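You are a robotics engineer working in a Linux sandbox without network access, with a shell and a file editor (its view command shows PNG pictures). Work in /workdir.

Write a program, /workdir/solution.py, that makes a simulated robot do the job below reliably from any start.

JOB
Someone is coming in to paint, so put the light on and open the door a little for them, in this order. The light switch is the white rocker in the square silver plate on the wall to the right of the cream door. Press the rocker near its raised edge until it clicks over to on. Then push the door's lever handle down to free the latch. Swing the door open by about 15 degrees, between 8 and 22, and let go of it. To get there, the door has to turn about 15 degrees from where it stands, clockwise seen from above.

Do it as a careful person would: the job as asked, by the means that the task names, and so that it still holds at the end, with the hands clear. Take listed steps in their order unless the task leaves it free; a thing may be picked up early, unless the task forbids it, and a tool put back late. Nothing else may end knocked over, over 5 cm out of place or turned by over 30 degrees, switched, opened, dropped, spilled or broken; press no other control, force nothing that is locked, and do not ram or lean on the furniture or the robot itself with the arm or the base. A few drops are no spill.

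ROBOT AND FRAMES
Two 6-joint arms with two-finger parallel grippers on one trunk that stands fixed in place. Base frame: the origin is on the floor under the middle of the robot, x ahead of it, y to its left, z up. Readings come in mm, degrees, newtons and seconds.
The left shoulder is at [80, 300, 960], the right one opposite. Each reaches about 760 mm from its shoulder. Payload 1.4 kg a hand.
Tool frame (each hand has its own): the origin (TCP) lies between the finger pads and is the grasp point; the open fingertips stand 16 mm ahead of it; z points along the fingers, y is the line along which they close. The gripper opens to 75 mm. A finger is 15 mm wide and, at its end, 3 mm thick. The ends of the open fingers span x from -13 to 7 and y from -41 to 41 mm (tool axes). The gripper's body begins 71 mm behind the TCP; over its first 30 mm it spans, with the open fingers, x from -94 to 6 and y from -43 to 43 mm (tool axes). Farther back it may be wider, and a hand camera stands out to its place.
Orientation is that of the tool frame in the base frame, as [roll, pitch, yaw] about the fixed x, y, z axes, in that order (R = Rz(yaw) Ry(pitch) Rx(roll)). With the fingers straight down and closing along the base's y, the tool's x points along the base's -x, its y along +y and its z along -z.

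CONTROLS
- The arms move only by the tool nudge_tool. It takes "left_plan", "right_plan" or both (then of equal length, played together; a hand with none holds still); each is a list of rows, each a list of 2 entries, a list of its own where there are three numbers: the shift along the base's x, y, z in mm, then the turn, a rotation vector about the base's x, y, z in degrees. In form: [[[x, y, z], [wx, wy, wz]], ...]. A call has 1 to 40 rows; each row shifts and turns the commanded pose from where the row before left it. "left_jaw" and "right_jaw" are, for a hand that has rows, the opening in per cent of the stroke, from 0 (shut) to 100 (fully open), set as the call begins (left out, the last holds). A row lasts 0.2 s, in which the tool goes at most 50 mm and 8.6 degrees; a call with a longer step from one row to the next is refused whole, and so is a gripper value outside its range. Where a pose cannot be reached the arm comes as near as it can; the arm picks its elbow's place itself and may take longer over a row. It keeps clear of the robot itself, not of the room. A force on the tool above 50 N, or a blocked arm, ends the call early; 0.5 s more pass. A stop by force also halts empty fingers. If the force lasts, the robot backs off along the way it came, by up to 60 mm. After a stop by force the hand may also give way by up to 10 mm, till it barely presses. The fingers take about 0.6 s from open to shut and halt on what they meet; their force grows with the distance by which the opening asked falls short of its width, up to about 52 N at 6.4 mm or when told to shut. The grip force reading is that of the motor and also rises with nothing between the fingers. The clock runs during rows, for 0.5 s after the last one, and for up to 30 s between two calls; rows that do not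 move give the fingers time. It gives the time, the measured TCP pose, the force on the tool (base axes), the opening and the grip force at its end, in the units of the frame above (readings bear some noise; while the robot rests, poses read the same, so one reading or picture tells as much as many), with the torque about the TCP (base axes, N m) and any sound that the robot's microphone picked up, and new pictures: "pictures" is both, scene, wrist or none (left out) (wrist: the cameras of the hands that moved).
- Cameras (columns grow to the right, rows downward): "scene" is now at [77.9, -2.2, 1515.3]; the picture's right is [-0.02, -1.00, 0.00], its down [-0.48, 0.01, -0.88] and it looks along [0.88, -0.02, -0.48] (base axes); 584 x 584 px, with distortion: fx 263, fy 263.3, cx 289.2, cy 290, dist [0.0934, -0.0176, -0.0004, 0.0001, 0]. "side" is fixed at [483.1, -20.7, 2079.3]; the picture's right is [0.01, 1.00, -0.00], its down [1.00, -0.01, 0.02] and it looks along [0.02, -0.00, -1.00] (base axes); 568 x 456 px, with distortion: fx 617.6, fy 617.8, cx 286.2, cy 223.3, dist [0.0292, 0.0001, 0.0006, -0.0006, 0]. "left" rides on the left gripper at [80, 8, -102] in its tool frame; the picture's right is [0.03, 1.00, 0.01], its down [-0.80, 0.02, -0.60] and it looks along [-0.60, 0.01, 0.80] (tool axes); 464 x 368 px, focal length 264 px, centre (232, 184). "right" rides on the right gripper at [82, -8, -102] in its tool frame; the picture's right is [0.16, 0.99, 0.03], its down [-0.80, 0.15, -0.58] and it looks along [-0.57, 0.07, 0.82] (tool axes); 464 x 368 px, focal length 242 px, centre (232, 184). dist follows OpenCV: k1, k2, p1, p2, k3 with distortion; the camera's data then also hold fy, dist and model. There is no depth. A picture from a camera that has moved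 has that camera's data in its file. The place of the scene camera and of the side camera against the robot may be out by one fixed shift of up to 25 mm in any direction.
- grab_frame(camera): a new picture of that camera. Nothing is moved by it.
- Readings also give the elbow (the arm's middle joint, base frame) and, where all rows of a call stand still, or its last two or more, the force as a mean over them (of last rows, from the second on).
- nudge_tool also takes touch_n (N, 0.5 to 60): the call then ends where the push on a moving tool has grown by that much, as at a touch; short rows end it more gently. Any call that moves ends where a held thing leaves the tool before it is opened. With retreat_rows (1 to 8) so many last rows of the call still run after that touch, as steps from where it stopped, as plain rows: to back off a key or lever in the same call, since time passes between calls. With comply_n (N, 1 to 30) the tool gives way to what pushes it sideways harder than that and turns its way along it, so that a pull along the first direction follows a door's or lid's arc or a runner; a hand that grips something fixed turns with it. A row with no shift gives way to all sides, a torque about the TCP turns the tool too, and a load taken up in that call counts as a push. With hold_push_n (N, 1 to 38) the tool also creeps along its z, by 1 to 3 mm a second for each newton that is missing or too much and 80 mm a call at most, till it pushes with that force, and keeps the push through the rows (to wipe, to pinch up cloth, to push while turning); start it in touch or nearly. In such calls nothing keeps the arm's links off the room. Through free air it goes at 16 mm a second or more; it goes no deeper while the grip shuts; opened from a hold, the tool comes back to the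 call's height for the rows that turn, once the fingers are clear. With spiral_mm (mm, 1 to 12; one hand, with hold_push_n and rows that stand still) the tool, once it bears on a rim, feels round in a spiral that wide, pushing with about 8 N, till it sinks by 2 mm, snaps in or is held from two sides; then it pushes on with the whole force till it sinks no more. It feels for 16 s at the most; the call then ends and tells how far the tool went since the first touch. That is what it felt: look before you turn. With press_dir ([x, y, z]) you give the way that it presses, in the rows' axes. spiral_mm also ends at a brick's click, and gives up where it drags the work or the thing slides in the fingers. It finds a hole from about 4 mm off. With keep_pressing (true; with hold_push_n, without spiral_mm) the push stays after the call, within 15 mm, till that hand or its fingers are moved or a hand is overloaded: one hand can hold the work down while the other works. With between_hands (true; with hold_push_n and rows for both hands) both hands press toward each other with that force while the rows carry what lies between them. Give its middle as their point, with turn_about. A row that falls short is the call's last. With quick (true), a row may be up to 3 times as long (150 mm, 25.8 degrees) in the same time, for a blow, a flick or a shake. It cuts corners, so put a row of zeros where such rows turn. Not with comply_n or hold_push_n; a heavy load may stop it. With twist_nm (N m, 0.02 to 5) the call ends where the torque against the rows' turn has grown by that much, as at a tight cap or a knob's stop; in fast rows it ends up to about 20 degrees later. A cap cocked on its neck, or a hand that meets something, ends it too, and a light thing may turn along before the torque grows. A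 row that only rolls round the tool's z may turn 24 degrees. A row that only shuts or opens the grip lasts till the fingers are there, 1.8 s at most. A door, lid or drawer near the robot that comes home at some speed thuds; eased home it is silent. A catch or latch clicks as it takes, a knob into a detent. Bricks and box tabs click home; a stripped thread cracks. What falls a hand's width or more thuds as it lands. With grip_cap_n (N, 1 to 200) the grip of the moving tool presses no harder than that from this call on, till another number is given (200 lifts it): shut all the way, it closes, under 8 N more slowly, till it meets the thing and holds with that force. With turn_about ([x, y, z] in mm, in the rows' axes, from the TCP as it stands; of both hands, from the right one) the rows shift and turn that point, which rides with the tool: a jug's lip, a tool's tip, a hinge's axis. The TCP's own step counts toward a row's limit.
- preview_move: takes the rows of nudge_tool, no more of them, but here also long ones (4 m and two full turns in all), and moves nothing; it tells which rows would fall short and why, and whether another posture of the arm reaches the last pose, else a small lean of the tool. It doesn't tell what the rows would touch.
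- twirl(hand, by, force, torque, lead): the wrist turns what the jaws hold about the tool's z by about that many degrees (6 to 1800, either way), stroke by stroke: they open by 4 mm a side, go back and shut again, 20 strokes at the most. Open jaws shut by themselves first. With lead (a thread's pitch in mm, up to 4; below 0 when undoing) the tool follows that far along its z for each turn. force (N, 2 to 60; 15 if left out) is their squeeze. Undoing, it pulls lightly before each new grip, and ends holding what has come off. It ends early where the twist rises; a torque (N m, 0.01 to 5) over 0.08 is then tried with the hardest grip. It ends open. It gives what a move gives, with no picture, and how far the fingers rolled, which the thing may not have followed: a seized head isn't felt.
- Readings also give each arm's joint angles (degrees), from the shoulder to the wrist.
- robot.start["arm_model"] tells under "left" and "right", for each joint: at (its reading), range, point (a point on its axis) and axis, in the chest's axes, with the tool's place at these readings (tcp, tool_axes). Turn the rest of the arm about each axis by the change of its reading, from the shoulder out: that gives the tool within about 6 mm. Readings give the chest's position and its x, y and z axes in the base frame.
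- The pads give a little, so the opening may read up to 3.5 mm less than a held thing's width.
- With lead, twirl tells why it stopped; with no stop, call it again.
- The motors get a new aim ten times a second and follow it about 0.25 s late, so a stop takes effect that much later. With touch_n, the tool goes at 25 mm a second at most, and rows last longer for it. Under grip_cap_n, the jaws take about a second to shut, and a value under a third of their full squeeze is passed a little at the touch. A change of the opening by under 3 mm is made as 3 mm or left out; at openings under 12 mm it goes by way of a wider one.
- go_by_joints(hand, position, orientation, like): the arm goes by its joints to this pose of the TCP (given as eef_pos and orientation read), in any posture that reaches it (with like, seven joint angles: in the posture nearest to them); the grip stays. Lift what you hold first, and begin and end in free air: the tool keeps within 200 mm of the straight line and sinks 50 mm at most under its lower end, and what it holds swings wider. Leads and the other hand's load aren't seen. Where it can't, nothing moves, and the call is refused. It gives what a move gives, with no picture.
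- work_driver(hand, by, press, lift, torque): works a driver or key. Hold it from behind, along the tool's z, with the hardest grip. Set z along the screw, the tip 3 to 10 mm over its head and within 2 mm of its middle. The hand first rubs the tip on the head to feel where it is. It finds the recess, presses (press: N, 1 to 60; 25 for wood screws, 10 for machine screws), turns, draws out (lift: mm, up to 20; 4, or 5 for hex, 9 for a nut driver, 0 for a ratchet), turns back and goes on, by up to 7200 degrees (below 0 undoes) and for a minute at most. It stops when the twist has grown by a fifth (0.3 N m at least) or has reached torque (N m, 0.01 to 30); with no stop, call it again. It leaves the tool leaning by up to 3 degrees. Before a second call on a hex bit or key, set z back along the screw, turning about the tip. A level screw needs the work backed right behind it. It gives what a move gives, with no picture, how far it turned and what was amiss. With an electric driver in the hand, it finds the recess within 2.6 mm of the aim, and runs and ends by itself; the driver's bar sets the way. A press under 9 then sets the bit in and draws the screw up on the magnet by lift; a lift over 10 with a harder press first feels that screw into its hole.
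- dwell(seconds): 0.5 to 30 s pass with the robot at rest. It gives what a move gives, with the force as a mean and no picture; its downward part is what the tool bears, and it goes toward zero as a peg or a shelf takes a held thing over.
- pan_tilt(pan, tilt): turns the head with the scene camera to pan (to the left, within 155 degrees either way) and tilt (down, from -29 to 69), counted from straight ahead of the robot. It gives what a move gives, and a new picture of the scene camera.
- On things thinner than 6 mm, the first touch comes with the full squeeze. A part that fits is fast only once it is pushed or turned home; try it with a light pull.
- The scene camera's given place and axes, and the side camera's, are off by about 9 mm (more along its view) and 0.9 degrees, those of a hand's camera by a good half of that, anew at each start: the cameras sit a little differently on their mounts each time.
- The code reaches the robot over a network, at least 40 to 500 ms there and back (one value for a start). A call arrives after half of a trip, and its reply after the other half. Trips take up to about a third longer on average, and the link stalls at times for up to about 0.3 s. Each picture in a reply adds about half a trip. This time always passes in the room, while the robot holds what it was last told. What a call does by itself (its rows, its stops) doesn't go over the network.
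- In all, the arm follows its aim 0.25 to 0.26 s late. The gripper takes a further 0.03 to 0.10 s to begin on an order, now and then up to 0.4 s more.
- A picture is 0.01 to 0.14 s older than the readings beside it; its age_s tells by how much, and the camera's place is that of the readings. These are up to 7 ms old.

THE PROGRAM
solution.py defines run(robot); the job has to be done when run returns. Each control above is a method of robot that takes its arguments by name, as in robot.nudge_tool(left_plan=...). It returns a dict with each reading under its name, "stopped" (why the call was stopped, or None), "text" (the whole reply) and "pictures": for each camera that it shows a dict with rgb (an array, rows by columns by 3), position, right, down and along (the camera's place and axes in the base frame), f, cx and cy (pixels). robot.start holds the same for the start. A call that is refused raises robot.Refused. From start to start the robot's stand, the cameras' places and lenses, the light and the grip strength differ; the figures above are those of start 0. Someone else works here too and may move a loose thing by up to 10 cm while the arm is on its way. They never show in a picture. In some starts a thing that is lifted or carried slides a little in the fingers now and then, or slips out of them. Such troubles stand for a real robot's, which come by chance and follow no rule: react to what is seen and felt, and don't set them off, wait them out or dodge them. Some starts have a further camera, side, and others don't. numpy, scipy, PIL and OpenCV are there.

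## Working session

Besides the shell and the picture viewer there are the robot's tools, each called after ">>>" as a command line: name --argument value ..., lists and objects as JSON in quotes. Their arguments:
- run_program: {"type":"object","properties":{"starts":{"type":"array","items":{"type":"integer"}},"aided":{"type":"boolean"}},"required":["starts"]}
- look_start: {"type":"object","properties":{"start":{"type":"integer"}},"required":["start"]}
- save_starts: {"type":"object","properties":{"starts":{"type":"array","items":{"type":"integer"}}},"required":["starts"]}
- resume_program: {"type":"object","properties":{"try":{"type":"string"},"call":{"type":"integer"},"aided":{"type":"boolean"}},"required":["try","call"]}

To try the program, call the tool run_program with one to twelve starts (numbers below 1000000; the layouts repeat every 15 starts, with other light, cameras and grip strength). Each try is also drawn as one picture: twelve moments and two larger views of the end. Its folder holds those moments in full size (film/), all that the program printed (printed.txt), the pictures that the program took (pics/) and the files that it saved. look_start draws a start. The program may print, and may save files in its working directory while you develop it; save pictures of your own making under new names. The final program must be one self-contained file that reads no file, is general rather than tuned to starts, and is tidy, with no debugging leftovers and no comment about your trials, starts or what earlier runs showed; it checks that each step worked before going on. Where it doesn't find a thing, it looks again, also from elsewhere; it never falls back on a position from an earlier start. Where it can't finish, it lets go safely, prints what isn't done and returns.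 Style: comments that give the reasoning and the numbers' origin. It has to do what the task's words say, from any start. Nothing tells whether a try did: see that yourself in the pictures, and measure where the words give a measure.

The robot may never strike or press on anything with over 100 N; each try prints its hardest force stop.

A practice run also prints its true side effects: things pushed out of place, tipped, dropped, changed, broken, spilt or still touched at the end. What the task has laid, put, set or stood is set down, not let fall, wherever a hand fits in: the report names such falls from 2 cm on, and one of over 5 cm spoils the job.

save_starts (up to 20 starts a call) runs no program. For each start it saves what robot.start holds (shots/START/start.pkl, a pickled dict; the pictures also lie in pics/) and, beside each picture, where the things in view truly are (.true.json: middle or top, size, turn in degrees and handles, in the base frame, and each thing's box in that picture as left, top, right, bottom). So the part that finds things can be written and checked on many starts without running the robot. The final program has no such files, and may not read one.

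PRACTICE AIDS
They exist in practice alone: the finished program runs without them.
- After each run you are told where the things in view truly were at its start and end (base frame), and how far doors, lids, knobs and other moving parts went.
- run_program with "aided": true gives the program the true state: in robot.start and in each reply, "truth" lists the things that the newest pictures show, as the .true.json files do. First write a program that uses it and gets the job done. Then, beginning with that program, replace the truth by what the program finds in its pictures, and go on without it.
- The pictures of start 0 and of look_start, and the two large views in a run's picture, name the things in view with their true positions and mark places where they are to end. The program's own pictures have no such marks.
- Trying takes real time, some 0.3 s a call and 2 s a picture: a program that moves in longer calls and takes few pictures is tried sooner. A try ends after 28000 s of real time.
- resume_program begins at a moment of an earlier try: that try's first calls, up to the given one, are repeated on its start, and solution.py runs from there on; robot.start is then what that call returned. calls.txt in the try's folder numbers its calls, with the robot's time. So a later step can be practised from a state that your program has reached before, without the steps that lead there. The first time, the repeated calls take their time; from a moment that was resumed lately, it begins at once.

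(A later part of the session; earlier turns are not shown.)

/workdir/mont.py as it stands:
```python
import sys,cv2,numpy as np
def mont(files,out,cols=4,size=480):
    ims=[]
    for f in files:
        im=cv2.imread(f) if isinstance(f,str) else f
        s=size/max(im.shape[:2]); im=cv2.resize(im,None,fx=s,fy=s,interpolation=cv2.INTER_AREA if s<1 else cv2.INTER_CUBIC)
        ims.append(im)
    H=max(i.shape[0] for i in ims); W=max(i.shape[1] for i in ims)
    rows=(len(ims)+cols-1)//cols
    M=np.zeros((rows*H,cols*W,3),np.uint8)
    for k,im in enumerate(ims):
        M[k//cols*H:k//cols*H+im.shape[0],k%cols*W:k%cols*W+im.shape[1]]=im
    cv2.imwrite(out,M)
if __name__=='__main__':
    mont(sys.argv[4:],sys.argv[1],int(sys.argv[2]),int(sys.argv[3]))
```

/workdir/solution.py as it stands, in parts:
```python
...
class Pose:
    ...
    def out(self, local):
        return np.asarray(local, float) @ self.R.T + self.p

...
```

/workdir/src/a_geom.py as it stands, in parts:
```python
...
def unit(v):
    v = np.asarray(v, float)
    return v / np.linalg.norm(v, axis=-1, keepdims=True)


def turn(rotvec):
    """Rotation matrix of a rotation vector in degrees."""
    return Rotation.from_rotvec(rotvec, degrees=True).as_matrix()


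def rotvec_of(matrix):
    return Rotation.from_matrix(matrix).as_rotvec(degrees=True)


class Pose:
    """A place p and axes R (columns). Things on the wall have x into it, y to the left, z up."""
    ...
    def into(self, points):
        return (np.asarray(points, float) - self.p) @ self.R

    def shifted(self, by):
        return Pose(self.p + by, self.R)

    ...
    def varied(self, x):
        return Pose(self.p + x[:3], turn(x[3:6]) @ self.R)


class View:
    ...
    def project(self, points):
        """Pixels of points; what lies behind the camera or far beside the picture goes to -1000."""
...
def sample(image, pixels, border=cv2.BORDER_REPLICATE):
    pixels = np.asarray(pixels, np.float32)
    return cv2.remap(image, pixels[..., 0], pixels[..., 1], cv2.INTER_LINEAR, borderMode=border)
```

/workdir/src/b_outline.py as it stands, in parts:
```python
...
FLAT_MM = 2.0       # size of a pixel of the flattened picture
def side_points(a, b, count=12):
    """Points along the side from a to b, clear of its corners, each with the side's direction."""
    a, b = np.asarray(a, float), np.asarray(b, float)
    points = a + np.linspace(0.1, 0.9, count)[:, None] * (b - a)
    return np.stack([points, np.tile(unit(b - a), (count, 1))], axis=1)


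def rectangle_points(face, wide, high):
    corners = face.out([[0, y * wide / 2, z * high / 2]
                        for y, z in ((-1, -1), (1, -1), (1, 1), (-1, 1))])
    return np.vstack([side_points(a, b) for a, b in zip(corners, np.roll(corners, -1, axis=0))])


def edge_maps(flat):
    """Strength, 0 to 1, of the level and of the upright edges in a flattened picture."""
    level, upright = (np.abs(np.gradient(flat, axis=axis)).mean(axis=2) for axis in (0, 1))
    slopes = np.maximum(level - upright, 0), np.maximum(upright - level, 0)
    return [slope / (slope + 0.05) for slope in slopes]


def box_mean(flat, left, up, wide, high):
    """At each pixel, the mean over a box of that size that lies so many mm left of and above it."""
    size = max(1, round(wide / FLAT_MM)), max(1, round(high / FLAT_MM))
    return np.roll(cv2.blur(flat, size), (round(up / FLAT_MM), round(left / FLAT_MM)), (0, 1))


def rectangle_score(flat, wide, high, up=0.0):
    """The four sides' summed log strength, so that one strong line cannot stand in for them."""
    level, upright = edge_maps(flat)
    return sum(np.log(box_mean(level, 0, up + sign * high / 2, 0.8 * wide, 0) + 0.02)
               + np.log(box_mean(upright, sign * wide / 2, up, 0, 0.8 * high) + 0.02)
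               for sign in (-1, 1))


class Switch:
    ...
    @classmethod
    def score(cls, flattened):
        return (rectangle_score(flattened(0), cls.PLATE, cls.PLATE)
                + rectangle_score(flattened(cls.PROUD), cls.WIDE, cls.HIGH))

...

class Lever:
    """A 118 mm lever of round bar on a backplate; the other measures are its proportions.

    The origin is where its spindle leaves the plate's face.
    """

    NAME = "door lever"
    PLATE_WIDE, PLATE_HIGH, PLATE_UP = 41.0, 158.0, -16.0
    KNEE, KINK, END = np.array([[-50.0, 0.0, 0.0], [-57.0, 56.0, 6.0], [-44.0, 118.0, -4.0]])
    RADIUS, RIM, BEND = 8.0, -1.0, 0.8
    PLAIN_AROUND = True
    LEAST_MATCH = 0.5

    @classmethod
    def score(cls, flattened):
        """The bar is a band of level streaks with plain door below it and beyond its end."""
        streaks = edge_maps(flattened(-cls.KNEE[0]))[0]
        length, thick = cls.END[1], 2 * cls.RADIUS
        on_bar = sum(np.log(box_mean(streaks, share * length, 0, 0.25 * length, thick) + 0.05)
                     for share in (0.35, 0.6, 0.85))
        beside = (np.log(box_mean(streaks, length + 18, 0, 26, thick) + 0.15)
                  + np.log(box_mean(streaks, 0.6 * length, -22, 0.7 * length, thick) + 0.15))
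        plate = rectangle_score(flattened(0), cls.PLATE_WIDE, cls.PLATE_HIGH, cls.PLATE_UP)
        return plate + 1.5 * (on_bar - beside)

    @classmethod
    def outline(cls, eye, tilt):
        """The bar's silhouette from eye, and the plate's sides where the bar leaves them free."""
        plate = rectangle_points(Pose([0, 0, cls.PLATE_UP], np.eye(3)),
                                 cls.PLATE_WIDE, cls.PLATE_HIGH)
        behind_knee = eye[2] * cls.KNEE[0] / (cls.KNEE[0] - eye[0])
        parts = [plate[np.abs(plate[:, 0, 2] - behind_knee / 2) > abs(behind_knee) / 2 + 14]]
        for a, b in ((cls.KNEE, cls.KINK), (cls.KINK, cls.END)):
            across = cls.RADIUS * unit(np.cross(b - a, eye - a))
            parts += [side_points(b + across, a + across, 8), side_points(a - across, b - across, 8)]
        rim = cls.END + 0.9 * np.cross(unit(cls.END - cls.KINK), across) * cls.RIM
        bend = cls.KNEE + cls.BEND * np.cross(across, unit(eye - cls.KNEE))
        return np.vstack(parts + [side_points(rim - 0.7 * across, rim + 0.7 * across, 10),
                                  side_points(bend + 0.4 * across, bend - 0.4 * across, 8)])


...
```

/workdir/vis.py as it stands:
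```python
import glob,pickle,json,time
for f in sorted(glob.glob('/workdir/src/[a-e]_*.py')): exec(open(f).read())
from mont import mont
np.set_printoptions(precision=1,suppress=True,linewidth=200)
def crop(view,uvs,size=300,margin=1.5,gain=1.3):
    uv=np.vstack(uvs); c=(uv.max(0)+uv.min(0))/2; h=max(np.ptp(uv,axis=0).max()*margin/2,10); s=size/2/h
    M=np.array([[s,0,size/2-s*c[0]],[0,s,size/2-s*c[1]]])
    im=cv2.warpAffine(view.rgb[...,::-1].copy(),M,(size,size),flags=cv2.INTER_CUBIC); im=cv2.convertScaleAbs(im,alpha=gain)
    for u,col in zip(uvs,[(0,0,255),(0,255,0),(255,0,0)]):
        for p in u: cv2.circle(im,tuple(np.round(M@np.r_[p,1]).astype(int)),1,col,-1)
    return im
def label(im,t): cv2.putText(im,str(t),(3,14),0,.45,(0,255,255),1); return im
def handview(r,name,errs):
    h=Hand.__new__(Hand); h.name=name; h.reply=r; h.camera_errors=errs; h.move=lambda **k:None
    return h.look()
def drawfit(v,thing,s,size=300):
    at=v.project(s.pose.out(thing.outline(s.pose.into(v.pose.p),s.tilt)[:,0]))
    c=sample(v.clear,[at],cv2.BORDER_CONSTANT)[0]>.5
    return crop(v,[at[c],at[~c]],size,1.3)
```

View /workdir/pics/a.png

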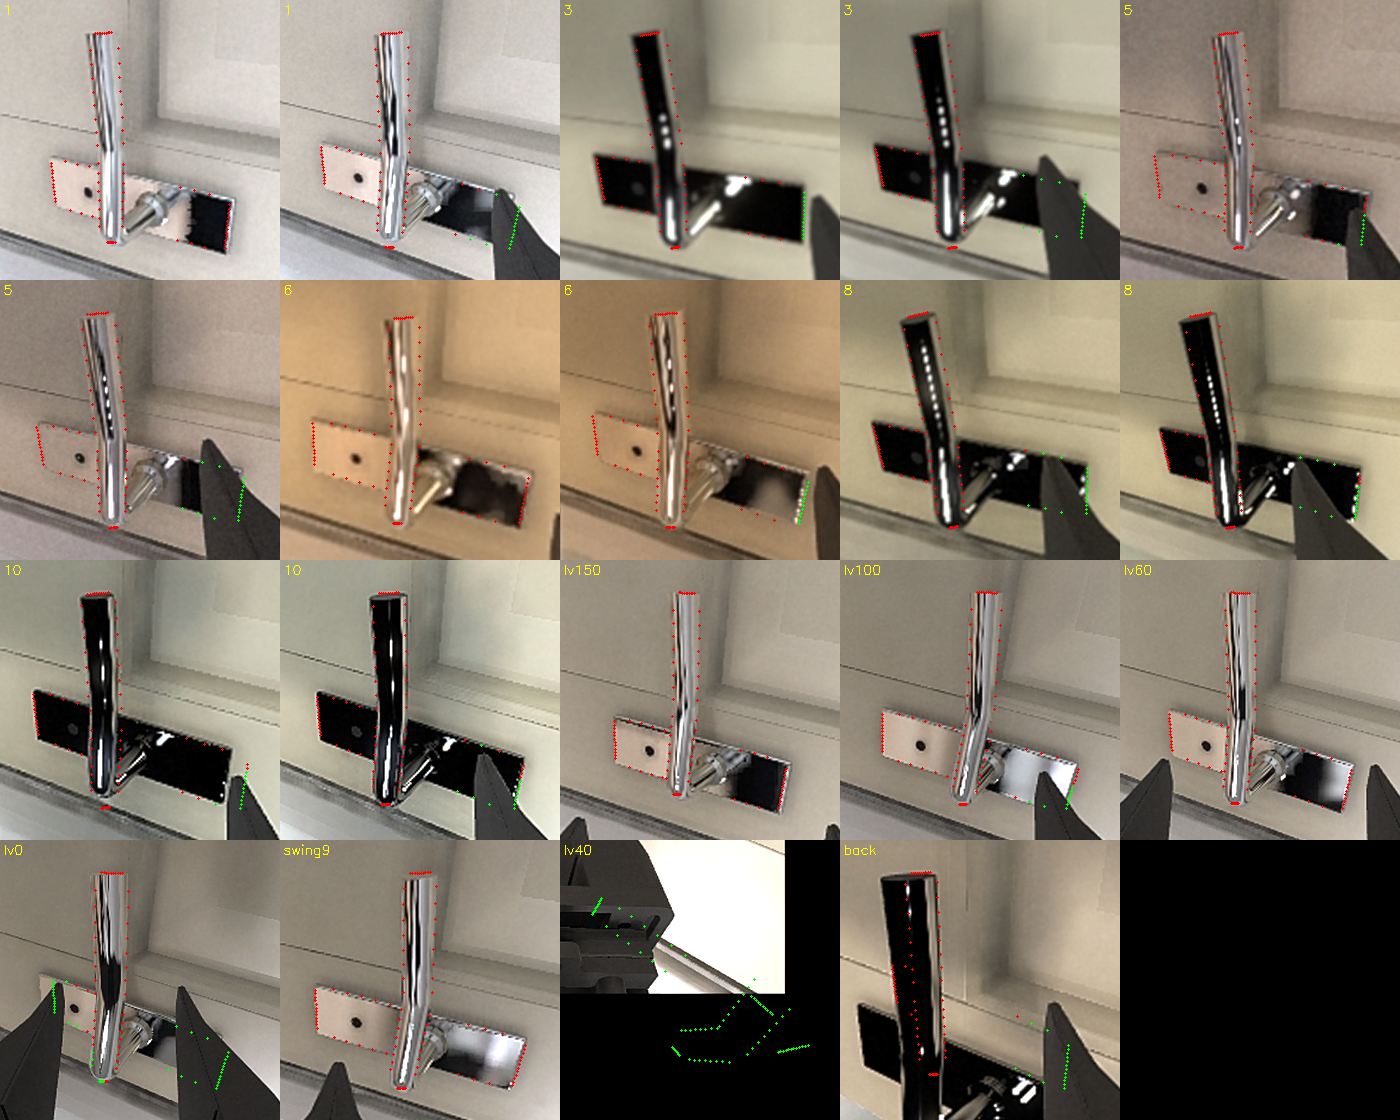

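```bash
cd /workdir; cat > ed.py <<'E'
def sub(f,a,b):
    s=open(f).read(); assert s.count(a)==1,(f,a,s.count(a)); open(f,'w').write(s.replace(a,b))
def cut(f,a,b,new):
    s=open(f).read(); i=s.index(a); j=s.index(b,i) if b else len(s); open(f,'w').write(s[:i]+new+s[j:])
E
python3 - <<'E'
from ed import *
f='src/b_outline.py'
cut(f,'class Lever:',None,'''class Lever:
    """A 115 mm lever of round bar on a backplate; the other measures are its proportions.

    The origin is where its spindle leaves the plate's face.
    """

    NAME = "door lever"
    PLATE_WIDE, PLATE_HIGH, PLATE_UP = 40.5, 155.0, -15.0
    KNEE, KINK, END = np.array([[-49.5, 0.0, 0.0], [-54.5, 55.0, 5.7], [-43.0, 115.0, -4.0]])
    RADIUS = 7.8
    PLAIN_AROUND = True
    LEAST_MATCH = 0.3

    @classmethod
    def score(cls, edges_at):
        """The bar is a band of level streaks with plain door below it and beyond its end."""
        streaks = edges_at(-cls.KNEE[0])[0]
        length, band = cls.END[1], 3 * cls.RADIUS
        on_bar = sum(np.log(box_mean(streaks, share * length, 0, 0.25 * length, band) + 0.05)
                     for share in (0.35, 0.6, 0.85))
        beside = (np.log(box_mean(streaks, length + 18, 0, 26, band) + 0.15)
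                  + np.log(box_mean(streaks, 0.7 * length, -band - 4, 0.6 * length, band) + 0.15))
        plate = rectangle_score(edges_at(0), cls.PLATE_WIDE, cls.PLATE_HIGH, cls.PLATE_UP)
        return plate + 1.5 * (on_bar - beside)

    @classmethod
    def outline(cls, eye, tilt):
        """The bar's silhouette from eye, and the plate's sides where the bar leaves them free."""
        plate = rectangle_points(Pose([0, 0, cls.PLATE_UP], np.eye(3)),
                                 cls.PLATE_WIDE, cls.PLATE_HIGH)
        behind_knee = eye[2] * cls.KNEE[0] / (cls.KNEE[0] - eye[0])
        parts = [plate[np.abs(plate[:, 0, 2] - behind_knee) > 2 * cls.RADIUS]]
        for a, b in ((cls.KNEE, cls.KINK), (cls.KINK, cls.END)):
            half = cls.RADIUS * unit(np.cross(b - a, eye - a))
            parts += [side_points(b + half, a + half, 8), side_points(a - half, b - half, 8)]
        rim = cls.END + np.cross(half, unit(cls.END - cls.KINK))
        bend = cls.KNEE + 0.8 * np.cross(half, unit(eye - cls.KNEE))
        return np.vstack(parts + [side_points(rim - 0.7 * half, rim + 0.7 * half, 10),
                                  side_points(bend + 0.4 * half, bend - 0.4 * half, 8)])


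def log_colours(view, blur):
    """In logarithms an edge is as strong in a dim picture as in a bright one.

    The offset keeps the grain of black parts from counting as edges.
    """
    image = np.log(view.rgb.astype(np.float32) + 0.3 * float(np.median(view.grey)) + 1)
    return cv2.GaussianBlur(image, (0, 0), blur)


def likely_poses(view, thing, near, span, scales, rolls):
    """The best few places within span mm of near, at these multiples of its distance."""
    grid = -np.mgrid[0:1, -span:span:FLAT_MM, -span:span:FLAT_MM][:, 0].T
    image = log_colours(view, 0.8)

    def best_on(wall):
        def edges_at(proud):
            pixels = view.project(wall.out(grid - [proud, 0, 0]))
            clear = sample(view.clear, pixels, cv2.BORDER_CONSTANT)
            return [edges * clear + 0.1 * (1 - clear) for edges in edge_maps(sample(image, pixels))]

        score = thing.score(edges_at)
        best = np.unravel_index(score.argmax(), score.shape)
        return score[best], Pose(wall.out(grid[best]), wall.R)

    sight = near.p - view.pose.p
    found = [best_on(Pose(view.pose.p + scale * sight, near.R @ turn([roll, 0, 0])))
             for roll in rolls for scale in scales]
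    return [pose for _, pose in sorted(found, key=lambda f: -f[0])[:8]]


def nearest_edges(image, at, outward, reach, plain_around):
    """For each outline pixel, the likeliest edge within some reach across it, and its weight."""
    offsets = np.arange(-2 * reach, 2 * reach + 6, 0.25)
    profiles = sample(image, at[:, None] + offsets[:, None] * outward[:, None])
    slope = 4 * np.abs(ndimage.gaussian_filter1d(profiles, 2, axis=1, order=1)).mean(axis=2)
    peaks = slope * (slope == ndimage.maximum_filter1d(slope, 5, axis=1))
    weight = peaks ** 2 / (peaks ** 2 + 0.012 ** 2)     # grain makes slopes of about 1 % a pixel
    merit = np.sqrt(peaks)
    if plain_around:
        # Mirrored streaks outshine the silhouette, but only the silhouette has calm paint of the
        # door's shade 2 to 6 pixels outside it.
        def outside(values):
            return np.roll(ndimage.uniform_filter1d(values, 14, axis=1), -17, axis=1)

        shade = profiles.mean(axis=2)
        off_shade = outside(np.abs(shade - np.median(shade[:, -1])))
        unrest = outside(slope) / (0.02 + 0.15 * peaks)
        weight = merit = (weight * peaks / (peaks + 0.012)
                          / (1 + unrest ** 2) / (1 + (off_shade / 0.35) ** 4))
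    pick = (merit * np.exp(-0.5 * (offsets / reach) ** 2)).argmax(axis=1)
    return at + offsets[pick, None] * outward, weight[np.arange(len(pick)), pick]


def fit_outline(view, thing, guess, axes, leeway):
    """Draw the thing's outline onto the picture's edges, within about leeway degrees of axes."""
    image = log_colours(view, 0.7)
    base = Pose(guess.p, axes)
    x = np.r_[0, 0, 0, rotvec_of(guess.R @ axes.T), 0]      # shift, turn, rocker's tilt
    for reach in (5.0, 4.0, 3.0, 2.0, 1.5, 1.5):
        pose = base.varied(x)
        eye = pose.into(view.pose.p)
        outline = thing.outline(eye, x[6])
        at = view.project(pose.out(outline[:, 0]))
        outward = unit(view.project(pose.out(outline.sum(axis=1))) - at + 1e-9)[:, ::-1] * [1, -1]
        edges, weight = nearest_edges(image, at, outward, reach, thing.PLAIN_AROUND)
        clear = sample(view.clear, [at, edges], cv2.BORDER_CONSTANT)
        weight = weight * clear.min(axis=0)

        def misses(x):
            drawn = view.project(base.varied(x).out(thing.outline(eye, x[6])[:, 0]))
            return ((drawn - edges) * outward).sum(axis=1)

        x = least_squares(lambda x: np.r_[weight * misses(x), x[3:6] / leeway, x[6] / 30],
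                          x, loss="soft_l1", f_scale=0.5, max_nfev=12).x
    # What is hidden speaks neither for nor against the pose, as long as most of it is in view.
    match = np.mean(weight * np.exp(-(misses(x) / 1.5) ** 2)) / max(clear[0].mean(), 0.8)
    return Sighting(match, base.varied(x), x[6])


def spot(view, thing, near, span, scales, rolls, leeway):
    """The thing's best sighting, or None. Near-misses in size are tried again nearer and farther."""
    def best_of(guesses):
        return max((fit_outline(view, thing, guess, near.R, leeway) for guess in guesses),
                   key=lambda sighting: sighting.match)

    pose = best_of(likely_poses(view, thing, near, span, scales, rolls)).pose
    best = best_of(pose.shifted(share * (pose.p - view.pose.p))
                   for share in (-0.14, -0.07, 0, 0.07, 0.14))
    return best if best.match >= thing.LEAST_MATCH else None
''')
sub(f,'''def rectangle_score(flat, wide, high, up=0.0):''','def rectangle_score(edges, wide, high, up=0.0):')
sub(f,'    level, upright = edge_maps(flat)\n','    level, upright = edges\n')
sub(f,'''    def score(cls, flattened):
        return (rectangle_score(flattened(0), cls.PLATE, cls.PLATE)
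                + rectangle_score(flattened(cls.PROUD), cls.WIDE, cls.HIGH))''','''    def score(cls, edges_at):
        return (rectangle_score(edges_at(0), cls.PLATE, cls.PLATE)
                + rectangle_score(edges_at(cls.PROUD), cls.WIDE, cls.HIGH))''')
sub(f,'slope / (slope + 0.05)','slope / (slope + 0.04)')
E
cat > t6.py <<'E'
from vis import *
data=pickle.load(open('leverdata.pkl','rb')); errs={}; ims=[]; Lever.LEAST_MATCH=0
for i,r,piv,W in data:
    v=handview(r,'left',errs.setdefault(i if isinstance(i,int) else 0,[])); t0=time.time()
    s=spot(v,Lever,Pose(piv,W),200,np.geomspace(.72,1.35,12),[-6,0,6],5)
    print(i,round(s.match,2),s.pose.out([-50,80,2]),rotvec_of(s.pose.R@W.T),r['left_eef_pos'],round(time.time()-t0,1))
    ims.append(label(drawfit(v,Lever,s,260),i))
mont(ims,'pics/a.png',5,260)
E
python3 t6.py
```

```text
1 0.62 [ 661.4  190.1 1007.5] [ 2.5 -0.6 -3.4] [491.1, 202.9, 1135.0] 1.6
1 0.56 [ 670.2  186.2 1007.1] [ 2.2  0.2 -5.4] [549.3, 200.4, 1068.3] 1.7
3 0.61 [ 656.2  338.3 1011.2] [-2.7 -1.9 -1.4] [495.3, 360.7, 1103.6] 1.7
3 0.55 [ 654.   341.8 1013.2] [-2.9 -1.6 -1.2] [553.6, 352.3, 1061.7] 1.7
5 0.48 [675.7 326.5 995.6] [-1.8  0.9 -2.3] [490.0, 347.6, 1086.1] 1.7
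5 0.52 [ 663.5  326.8 1003.2] [-1.8  0.4 -0.5] [568.4, 336.9, 1050.9] 1.7
6 0.49 [633.6 214.4 988.5] [ 4.2  2.5 -1.4] [426.2, 271.5, 1099.2] 1.8
6 0.53 [ 615.2  217.4 1007.5] [5.1 2.4 1.3] [515.8, 235.2, 1076.0] 1.7
8 0.66 [ 606.2  275.2 1039.4] [-4.3 -4.2  3.4] [466.6, 312.2, 1110.5] 1.8
8 0.6 [ 603.8  273.  1035.4] [-4.3 -4.3  3.3] [513.7, 277.4, 1078.3] 1.9
10 0.64 [ 686.   169.4 1019.7] [-1.2 -2.3 -1.4] [543.4, 213.2, 1105.4] 1.8
10 0.65 [ 684.2  170.2 1020.2] [-1.3 -2.4 -1.3] [584.0, 190.7, 1067.2] 1.8
lv150 0.66 [726.9 277.7 973.7] [ 2.3  3.9 -6.3] [556.7, 267.2, 1094.7] 1.9
lv100 0.58 [722.1 273.6 986.7] [ 2.6  5.6 -5.6] [600.4, 267.5, 1027.3] 1.8
lv60 0.64 [714.9 277.2 988.4] [ 2.4  4.4 -4.7] [634.0, 266.9, 1056.0] 1.8
lv0 0.47 [730.1 272.8 987.2] [ 3.2  7.1 -3.3] [685.3, 266.6, 1020.5] 1.9
swing9 0.54 [718.5 270.  984.5] [ 2.   4.2 -5.7] [589.5, 284.8, 1019.0] 1.7
lv40 0.4 [ 697.3  283.4 1007.8] [ 5.6 -7.2  6.1] [692.4, 279.5, 1017.9] 1.9
back 0.6 [539.8 309.4 998.2] [ 0.   3.8 -2.6] [513.0, 326.9, 1036.8] 1.9
```

View /workdir/pics/a.png

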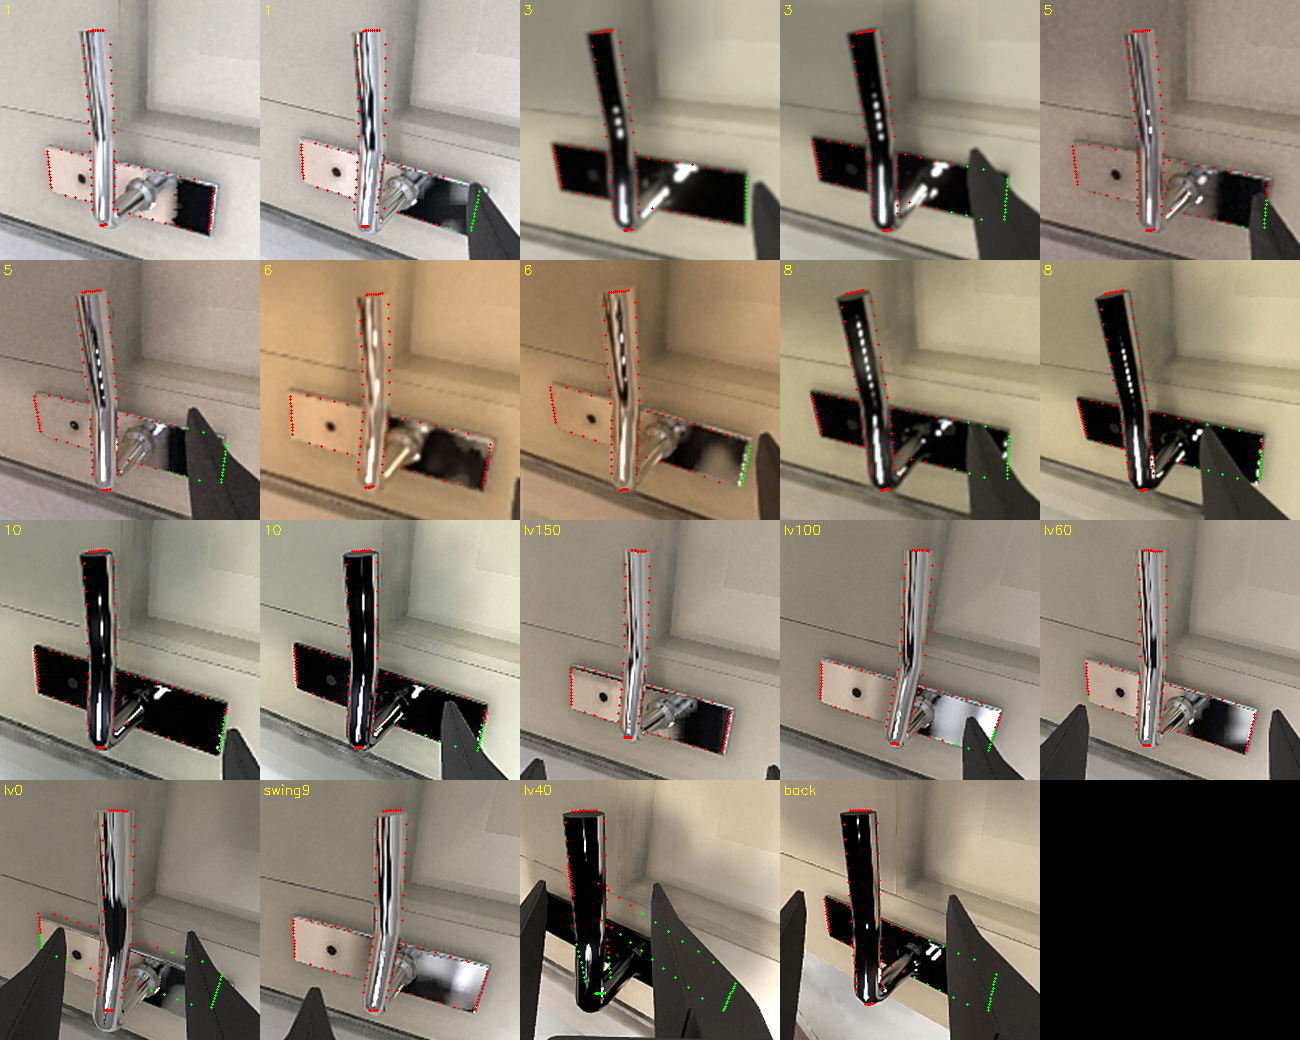

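```bash
cd /workdir && ls -la . src && cat src/a_geom.py src/b_outline.py
```

```text
.:
total 14692
drwxr-xr-x  7 agent agent     4096 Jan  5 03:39 .
drwxr-xr-x 22 root  root      4096 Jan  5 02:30 ..
-rw-r--r--  1 agent agent      519 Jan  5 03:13 an1.py
-rw-r--r--  1 agent agent     2389 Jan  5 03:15 an2.py
-rw-r--r--  1 agent agent     1092 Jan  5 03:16 an3.py
-rw-r--r--  1 agent agent     1078 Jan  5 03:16 an4.py
-rw-r--r--  1 agent agent     1918 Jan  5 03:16 an5.py
-rw-r--r--  1 agent agent      651 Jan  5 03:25 dev_wrap.py
-rw-r--r--  1 agent agent      632 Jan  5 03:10 dump.py
-rw-r--r--  1 agent agent      235 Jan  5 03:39 ed.py
-rw-r--r--  1 agent agent     2117 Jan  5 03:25 exp.py
-rw-r--r--  1 agent agent     2481 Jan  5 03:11 kin.py
-rw-r--r--  1 agent agent 14912422 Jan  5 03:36 leverdata.pkl
-rw-r--r--  1 agent agent     2779 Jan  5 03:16 lib0.py
-rw-r--r--  1 agent agent      663 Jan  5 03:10 mont.py
drwxr-xr-x  2 agent agent     4096 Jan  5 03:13 pics
drwxr-xr-x 10 agent agent     4096 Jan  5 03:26 runs
drwxr-xr-x 22 agent agent     4096 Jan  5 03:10 shots
-rw-r--r--  1 agent agent    16913 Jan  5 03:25 solution.py
drwxr-xr-x  2 agent agent     4096 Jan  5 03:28 src
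drwxr-xr-x  3 agent agent     4096 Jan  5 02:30 start0
-rw-r--r--  1 agent agent     1227 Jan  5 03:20 t1.py
-rw-r--r--  1 agent agent     2131 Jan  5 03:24 t2.py
-rw-r--r--  1 agent agent      531 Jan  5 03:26 t3.py
-rw-r--r--  1 agent agent     1109 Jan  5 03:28 t4.py
-rw-r--r--  1 agent agent     1253 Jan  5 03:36 t5.py
-rw-r--r--  1 agent agent      484 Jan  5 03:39 t6.py
-rw-r--r--  1 agent agent     1111 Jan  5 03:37 vis.py
-rw-r--r--  1 agent agent      424 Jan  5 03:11 z.py

src:
total 36
drwxr-xr-x 2 agent agent 4096 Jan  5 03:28 .
drwxr-xr-x 7 agent agent 4096 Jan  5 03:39 ..
-rw-r--r-- 1 agent agent 3384 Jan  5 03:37 a_geom.py
-rw-r--r-- 1 agent agent 9533 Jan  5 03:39 b_outline.py
-rw-r--r-- 1 agent agent 1542 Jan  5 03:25 d_room.py
-rw-r--r-- 1 agent agent 5676 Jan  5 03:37 e_hand.py
from collections import namedtuple

import cv2
import numpy as np
from scipy import ndimage
from scipy.optimize import least_squares
from scipy.spatial.transform import Rotation

UP = np.array([0.0, 0.0, 1.0])

# match: the share of the outline that lies on edges of the picture; tilt: the rocker's, in degrees.
Sighting = namedtuple("Sighting", "match pose tilt")


class NotDone(Exception):
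    """A step has failed and trying again has not helped."""


# ---------------------------------------------------------------- geometry

def unit(v):
    v = np.asarray(v, float)
    return v / np.linalg.norm(v, axis=-1, keepdims=True)


def turn(rotvec):
    """Rotation matrix of a rotation vector in degrees."""
    return Rotation.from_rotvec(rotvec, degrees=True).as_matrix()


def rotvec_of(matrix):
    return Rotation.from_matrix(matrix).as_rotvec(degrees=True)


class Pose:
    """A place p and axes R (columns). Things on the wall have x into it, y to the left, z up."""

    def __init__(self, p, R):
        self.p, self.R = np.array(p, float), np.array(R, float)

    def out(self, local):
        return np.asarray(local, float) @ self.R.T + self.p

    def into(self, points):
        return (np.asarray(points, float) - self.p) @ self.R

    def shifted(self, by):
        return Pose(self.p + by, self.R)

    def swung(self, centre, rotvec):
        Q = turn(rotvec)
        return Pose(centre + Q @ (self.p - centre), Q @ self.R)

    def varied(self, x):
        return Pose(self.p + x[:3], turn(x[3:6]) @ self.R)


class View:
    """One picture with its camera."""

    def __init__(self, picture):
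        self.rgb = np.asarray(picture["rgb"], np.uint8)
        self.grey = self.rgb.astype(np.float32).mean(axis=2)
        self.pose = Pose(picture["position"],
                         np.column_stack([picture[k] for k in ("right", "down", "along")]))
        self.focal = np.array([picture["f"], picture.get("fy", picture["f"])], float)
        self.centre = np.array([picture["cx"], picture["cy"]], float)
        self.dist = np.array(picture.get("dist", np.zeros(5)), float)
        self.clear = np.ones_like(self.grey)        # 0 where the hand's own fingers are in the way

    def pixels(self):
        return np.indices(self.grey.shape)[::-1].transpose(1, 2, 0)

    def project(self, points):
        """Pixels of points; what lies behind the camera or far beside the picture goes to -1000."""
        c = self.pose.into(points)
        depth = np.maximum(c[..., 2], 1e-3)
        x, y = c[..., 0] / depth, c[..., 1] / depth
        r2 = x * x + y * y
        k1, k2, p1, p2, k3 = self.dist
        radial = 1 + r2 * (k1 + r2 * (k2 + r2 * k3))
        bent = np.stack([x * radial + 2 * p1 * x * y + p2 * (r2 + 2 * x * x),
                         y * radial + p1 * (r2 + 2 * y * y) + 2 * p2 * x * y], axis=-1)
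        return np.where(r2[..., None] < 4, bent * self.focal + self.centre, -1000.0)

    def rays(self, pixels):
        flat = (np.asarray(pixels, float).reshape(-1, 1, 2) - self.centre) / self.focal
        xy = cv2.undistortPoints(flat, np.eye(3), self.dist)[:, 0]
        return unit(np.column_stack([xy, np.ones(len(xy))]) @ self.pose.R.T)


def sample(image, pixels, border=cv2.BORDER_REPLICATE):
    pixels = np.asarray(pixels, np.float32)
    return cv2.remap(image, pixels[..., 0], pixels[..., 1], cv2.INTER_LINEAR, borderMode=border)


# ---------------------------------------------------------------- seeing the switch and the lever
#
# Both are bare metal and mirror the room, so they may look black, white or just like what they
# sit on. They are therefore found by shape alone: a search over the picture laid flat on trial
# walls, then a fit of their outline to the picture's edges. Their size gives their distance.

FLAT_MM = 2.0       # size of a pixel of the flattened picture


def side_points(a, b, count=12):
    """Points along the side from a to b, clear of its corners, each with the side's direction."""
    a, b = np.asarray(a, float), np.asarray(b, float)
    points = a + np.linspace(0.1, 0.9, count)[:, None] * (b - a)
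    return np.stack([points, np.tile(unit(b - a), (count, 1))], axis=1)


def rectangle_points(face, wide, high):
    corners = face.out([[0, y * wide / 2, z * high / 2]
                        for y, z in ((-1, -1), (1, -1), (1, 1), (-1, 1))])
    return np.vstack([side_points(a, b) for a, b in zip(corners, np.roll(corners, -1, axis=0))])


def edge_maps(flat):
    """Strength, 0 to 1, of the level and of the upright edges in a flattened picture."""
    level, upright = (np.abs(np.gradient(flat, axis=axis)).mean(axis=2) for axis in (0, 1))
    slopes = np.maximum(level - upright, 0), np.maximum(upright - level, 0)
    return [slope / (slope + 0.04) for slope in slopes]


def box_mean(flat, left, up, wide, high):
    """At each pixel, the mean over a box of that size that lies so many mm left of and above it."""
    size = max(1, round(wide / FLAT_MM)), max(1, round(high / FLAT_MM))
    return np.roll(cv2.blur(flat, size), (round(up / FLAT_MM), round(left / FLAT_MM)), (0, 1))


def rectangle_score(edges, wide, high, up=0.0):
    """The four sides' summed log strength, so that one strong line cannot stand in for them."""
    level, upright = edges
    return sum(np.log(box_mean(level, 0, up + sign * high / 2, 0.8 * wide, 0) + 0.02)
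               + np.log(box_mean(upright, sign * wide / 2, up, 0, 0.8 * high) + 0.02)
               for sign in (-1, 1))


class Switch:
    """A standard 86 mm plate; the rocker's measures are its proportions to that plate.

    The origin is the middle of the plate's face. A tilt above 0 raises the rocker's lower edge.
    """

    NAME = "light switch"
    PLATE, WIDE, HIGH, PROUD = 86.0, 44.0, 56.0, 9.0
    PLAIN_AROUND = False
    LEAST_MATCH = 0.6

    @classmethod
    def score(cls, edges_at):
        return (rectangle_score(edges_at(0), cls.PLATE, cls.PLATE)
                + rectangle_score(edges_at(cls.PROUD), cls.WIDE, cls.HIGH))

    @classmethod
    def outline(cls, eye, tilt):
        return np.vstack([
            rectangle_points(Pose([0, 0, 0], np.eye(3)), cls.PLATE, cls.PLATE),
            rectangle_points(Pose([-cls.PROUD, 0, 0], turn([0, tilt, 0])), cls.WIDE, cls.HIGH)])


class Lever:
    """A 115 mm lever of round bar on a backplate; the other measures are its proportions.

    The origin is where its spindle leaves the plate's face.
    """

    NAME = "door lever"
    PLATE_WIDE, PLATE_HIGH, PLATE_UP = 40.5, 155.0, -15.0
    KNEE, KINK, END = np.array([[-49.5, 0.0, 0.0], [-54.5, 55.0, 5.7], [-43.0, 115.0, -4.0]])
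    RADIUS = 7.8
    PLAIN_AROUND = True
    LEAST_MATCH = 0.3

    @classmethod
    def score(cls, edges_at):
        """The bar is a band of level streaks with plain door below it and beyond its end."""
        streaks = edges_at(-cls.KNEE[0])[0]
        length, band = cls.END[1], 3 * cls.RADIUS
        on_bar = sum(np.log(box_mean(streaks, share * length, 0, 0.25 * length, band) + 0.05)
                     for share in (0.35, 0.6, 0.85))
        beside = (np.log(box_mean(streaks, length + 18, 0, 26, band) + 0.15)
                  + np.log(box_mean(streaks, 0.7 * length, -band - 4, 0.6 * length, band) + 0.15))
        plate = rectangle_score(edges_at(0), cls.PLATE_WIDE, cls.PLATE_HIGH, cls.PLATE_UP)
        return plate + 1.5 * (on_bar - beside)

    @classmethod
    def outline(cls, eye, tilt):
        """The bar's silhouette from eye, and the plate's sides where the bar leaves them free."""
        plate = rectangle_points(Pose([0, 0, cls.PLATE_UP], np.eye(3)),
                                 cls.PLATE_WIDE, cls.PLATE_HIGH)
        behind_knee = eye[2] * cls.KNEE[0] / (cls.KNEE[0] - eye[0])
        parts = [plate[np.abs(plate[:, 0, 2] - behind_knee) > 2 * cls.RADIUS]]
        for a, b in ((cls.KNEE, cls.KINK), (cls.KINK, cls.END)):
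            half = cls.RADIUS * unit(np.cross(b - a, eye - a))
            parts += [side_points(b + half, a + half, 8), side_points(a - half, b - half, 8)]
        rim = cls.END + np.cross(half, unit(cls.END - cls.KINK))
        bend = cls.KNEE + 0.8 * np.cross(half, unit(eye - cls.KNEE))
        return np.vstack(parts + [side_points(rim - 0.7 * half, rim + 0.7 * half, 10),
                                  side_points(bend + 0.4 * half, bend - 0.4 * half, 8)])


def log_colours(view, blur):
    """In logarithms an edge is as strong in a dim picture as in a bright one.

    The offset keeps the grain of black parts from counting as edges.
    """
    image = np.log(view.rgb.astype(np.float32) + 0.3 * float(np.median(view.grey)) + 1)
    return cv2.GaussianBlur(image, (0, 0), blur)


def likely_poses(view, thing, near, span, scales, rolls):
    """The best few places within span mm of near, at these multiples of its distance."""
    grid = -np.mgrid[0:1, -span:span:FLAT_MM, -span:span:FLAT_MM][:, 0].T
    image = log_colours(view, 0.8)

    def best_on(wall):
        def edges_at(proud):
            pixels = view.project(wall.out(grid - [proud, 0, 0]))
            clear = sample(view.clear, pixels, cv2.BORDER_CONSTANT)
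            return [edges * clear + 0.1 * (1 - clear) for edges in edge_maps(sample(image, pixels))]

        score = thing.score(edges_at)
        best = np.unravel_index(score.argmax(), score.shape)
        return score[best], Pose(wall.out(grid[best]), wall.R)

    sight = near.p - view.pose.p
    found = [best_on(Pose(view.pose.p + scale * sight, near.R @ turn([roll, 0, 0])))
             for roll in rolls for scale in scales]
    return [pose for _, pose in sorted(found, key=lambda f: -f[0])[:8]]


def nearest_edges(image, at, outward, reach, plain_around):
    """For each outline pixel, the likeliest edge within some reach across it, and its weight."""
    offsets = np.arange(-2 * reach, 2 * reach + 6, 0.25)
    profiles = sample(image, at[:, None] + offsets[:, None] * outward[:, None])
    slope = 4 * np.abs(ndimage.gaussian_filter1d(profiles, 2, axis=1, order=1)).mean(axis=2)
    peaks = slope * (slope == ndimage.maximum_filter1d(slope, 5, axis=1))
    weight = peaks ** 2 / (peaks ** 2 + 0.012 ** 2)     # grain makes slopes of about 1 % a pixel
    merit = np.sqrt(peaks)
    if plain_around:
        # Mirrored streaks outshine the silhouette, but only the silhouette has calm paint of the
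        # door's shade 2 to 6 pixels outside it.
        def outside(values):
            return np.roll(ndimage.uniform_filter1d(values, 14, axis=1), -17, axis=1)

        shade = profiles.mean(axis=2)
        off_shade = outside(np.abs(shade - np.median(shade[:, -1])))
        unrest = outside(slope) / (0.02 + 0.15 * peaks)
        weight = merit = (weight * peaks / (peaks + 0.012)
                          / (1 + unrest ** 2) / (1 + (off_shade / 0.35) ** 4))
    pick = (merit * np.exp(-0.5 * (offsets / reach) ** 2)).argmax(axis=1)
    return at + offsets[pick, None] * outward, weight[np.arange(len(pick)), pick]


def fit_outline(view, thing, guess, axes, leeway):
    """Draw the thing's outline onto the picture's edges, within about leeway degrees of axes."""
    image = log_colours(view, 0.7)
    base = Pose(guess.p, axes)
    x = np.r_[0, 0, 0, rotvec_of(guess.R @ axes.T), 0]      # shift, turn, rocker's tilt
    for reach in (5.0, 4.0, 3.0, 2.0, 1.5, 1.5):
        pose = base.varied(x)
        eye = pose.into(view.pose.p)
        outline = thing.outline(eye, x[6])
        at = view.project(pose.out(outline[:, 0]))
        outward = unit(view.project(pose.out(outline.sum(axis=1))) - at + 1e-9)[:, ::-1] * [1, -1]
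        edges, weight = nearest_edges(image, at, outward, reach, thing.PLAIN_AROUND)
        clear = sample(view.clear, [at, edges], cv2.BORDER_CONSTANT)
        weight = weight * clear.min(axis=0)

        def misses(x):
            drawn = view.project(base.varied(x).out(thing.outline(eye, x[6])[:, 0]))
            return ((drawn - edges) * outward).sum(axis=1)

        x = least_squares(lambda x: np.r_[weight * misses(x), x[3:6] / leeway, x[6] / 30],
                          x, loss="soft_l1", f_scale=0.5, max_nfev=12).x
    # What is hidden speaks neither for nor against the pose, as long as most of it is in view.
    match = np.mean(weight * np.exp(-(misses(x) / 1.5) ** 2)) / max(clear[0].mean(), 0.8)
    return Sighting(match, base.varied(x), x[6])


def spot(view, thing, near, span, scales, rolls, leeway):
    """The thing's best sighting, or None. Near-misses in size are tried again nearer and farther."""
    def best_of(guesses):
        return max((fit_outline(view, thing, guess, near.R, leeway) for guess in guesses),
                   key=lambda sighting: sighting.match)

    pose = best_of(likely_poses(view, thing, near, span, scales, rolls)).pose
    best = best_of(pose.shifted(share * (pose.p - view.pose.p))
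                   for share in (-0.14, -0.07, 0, 0.07, 0.14))
    return best if best.match >= thing.LEAST_MATCH else None
```

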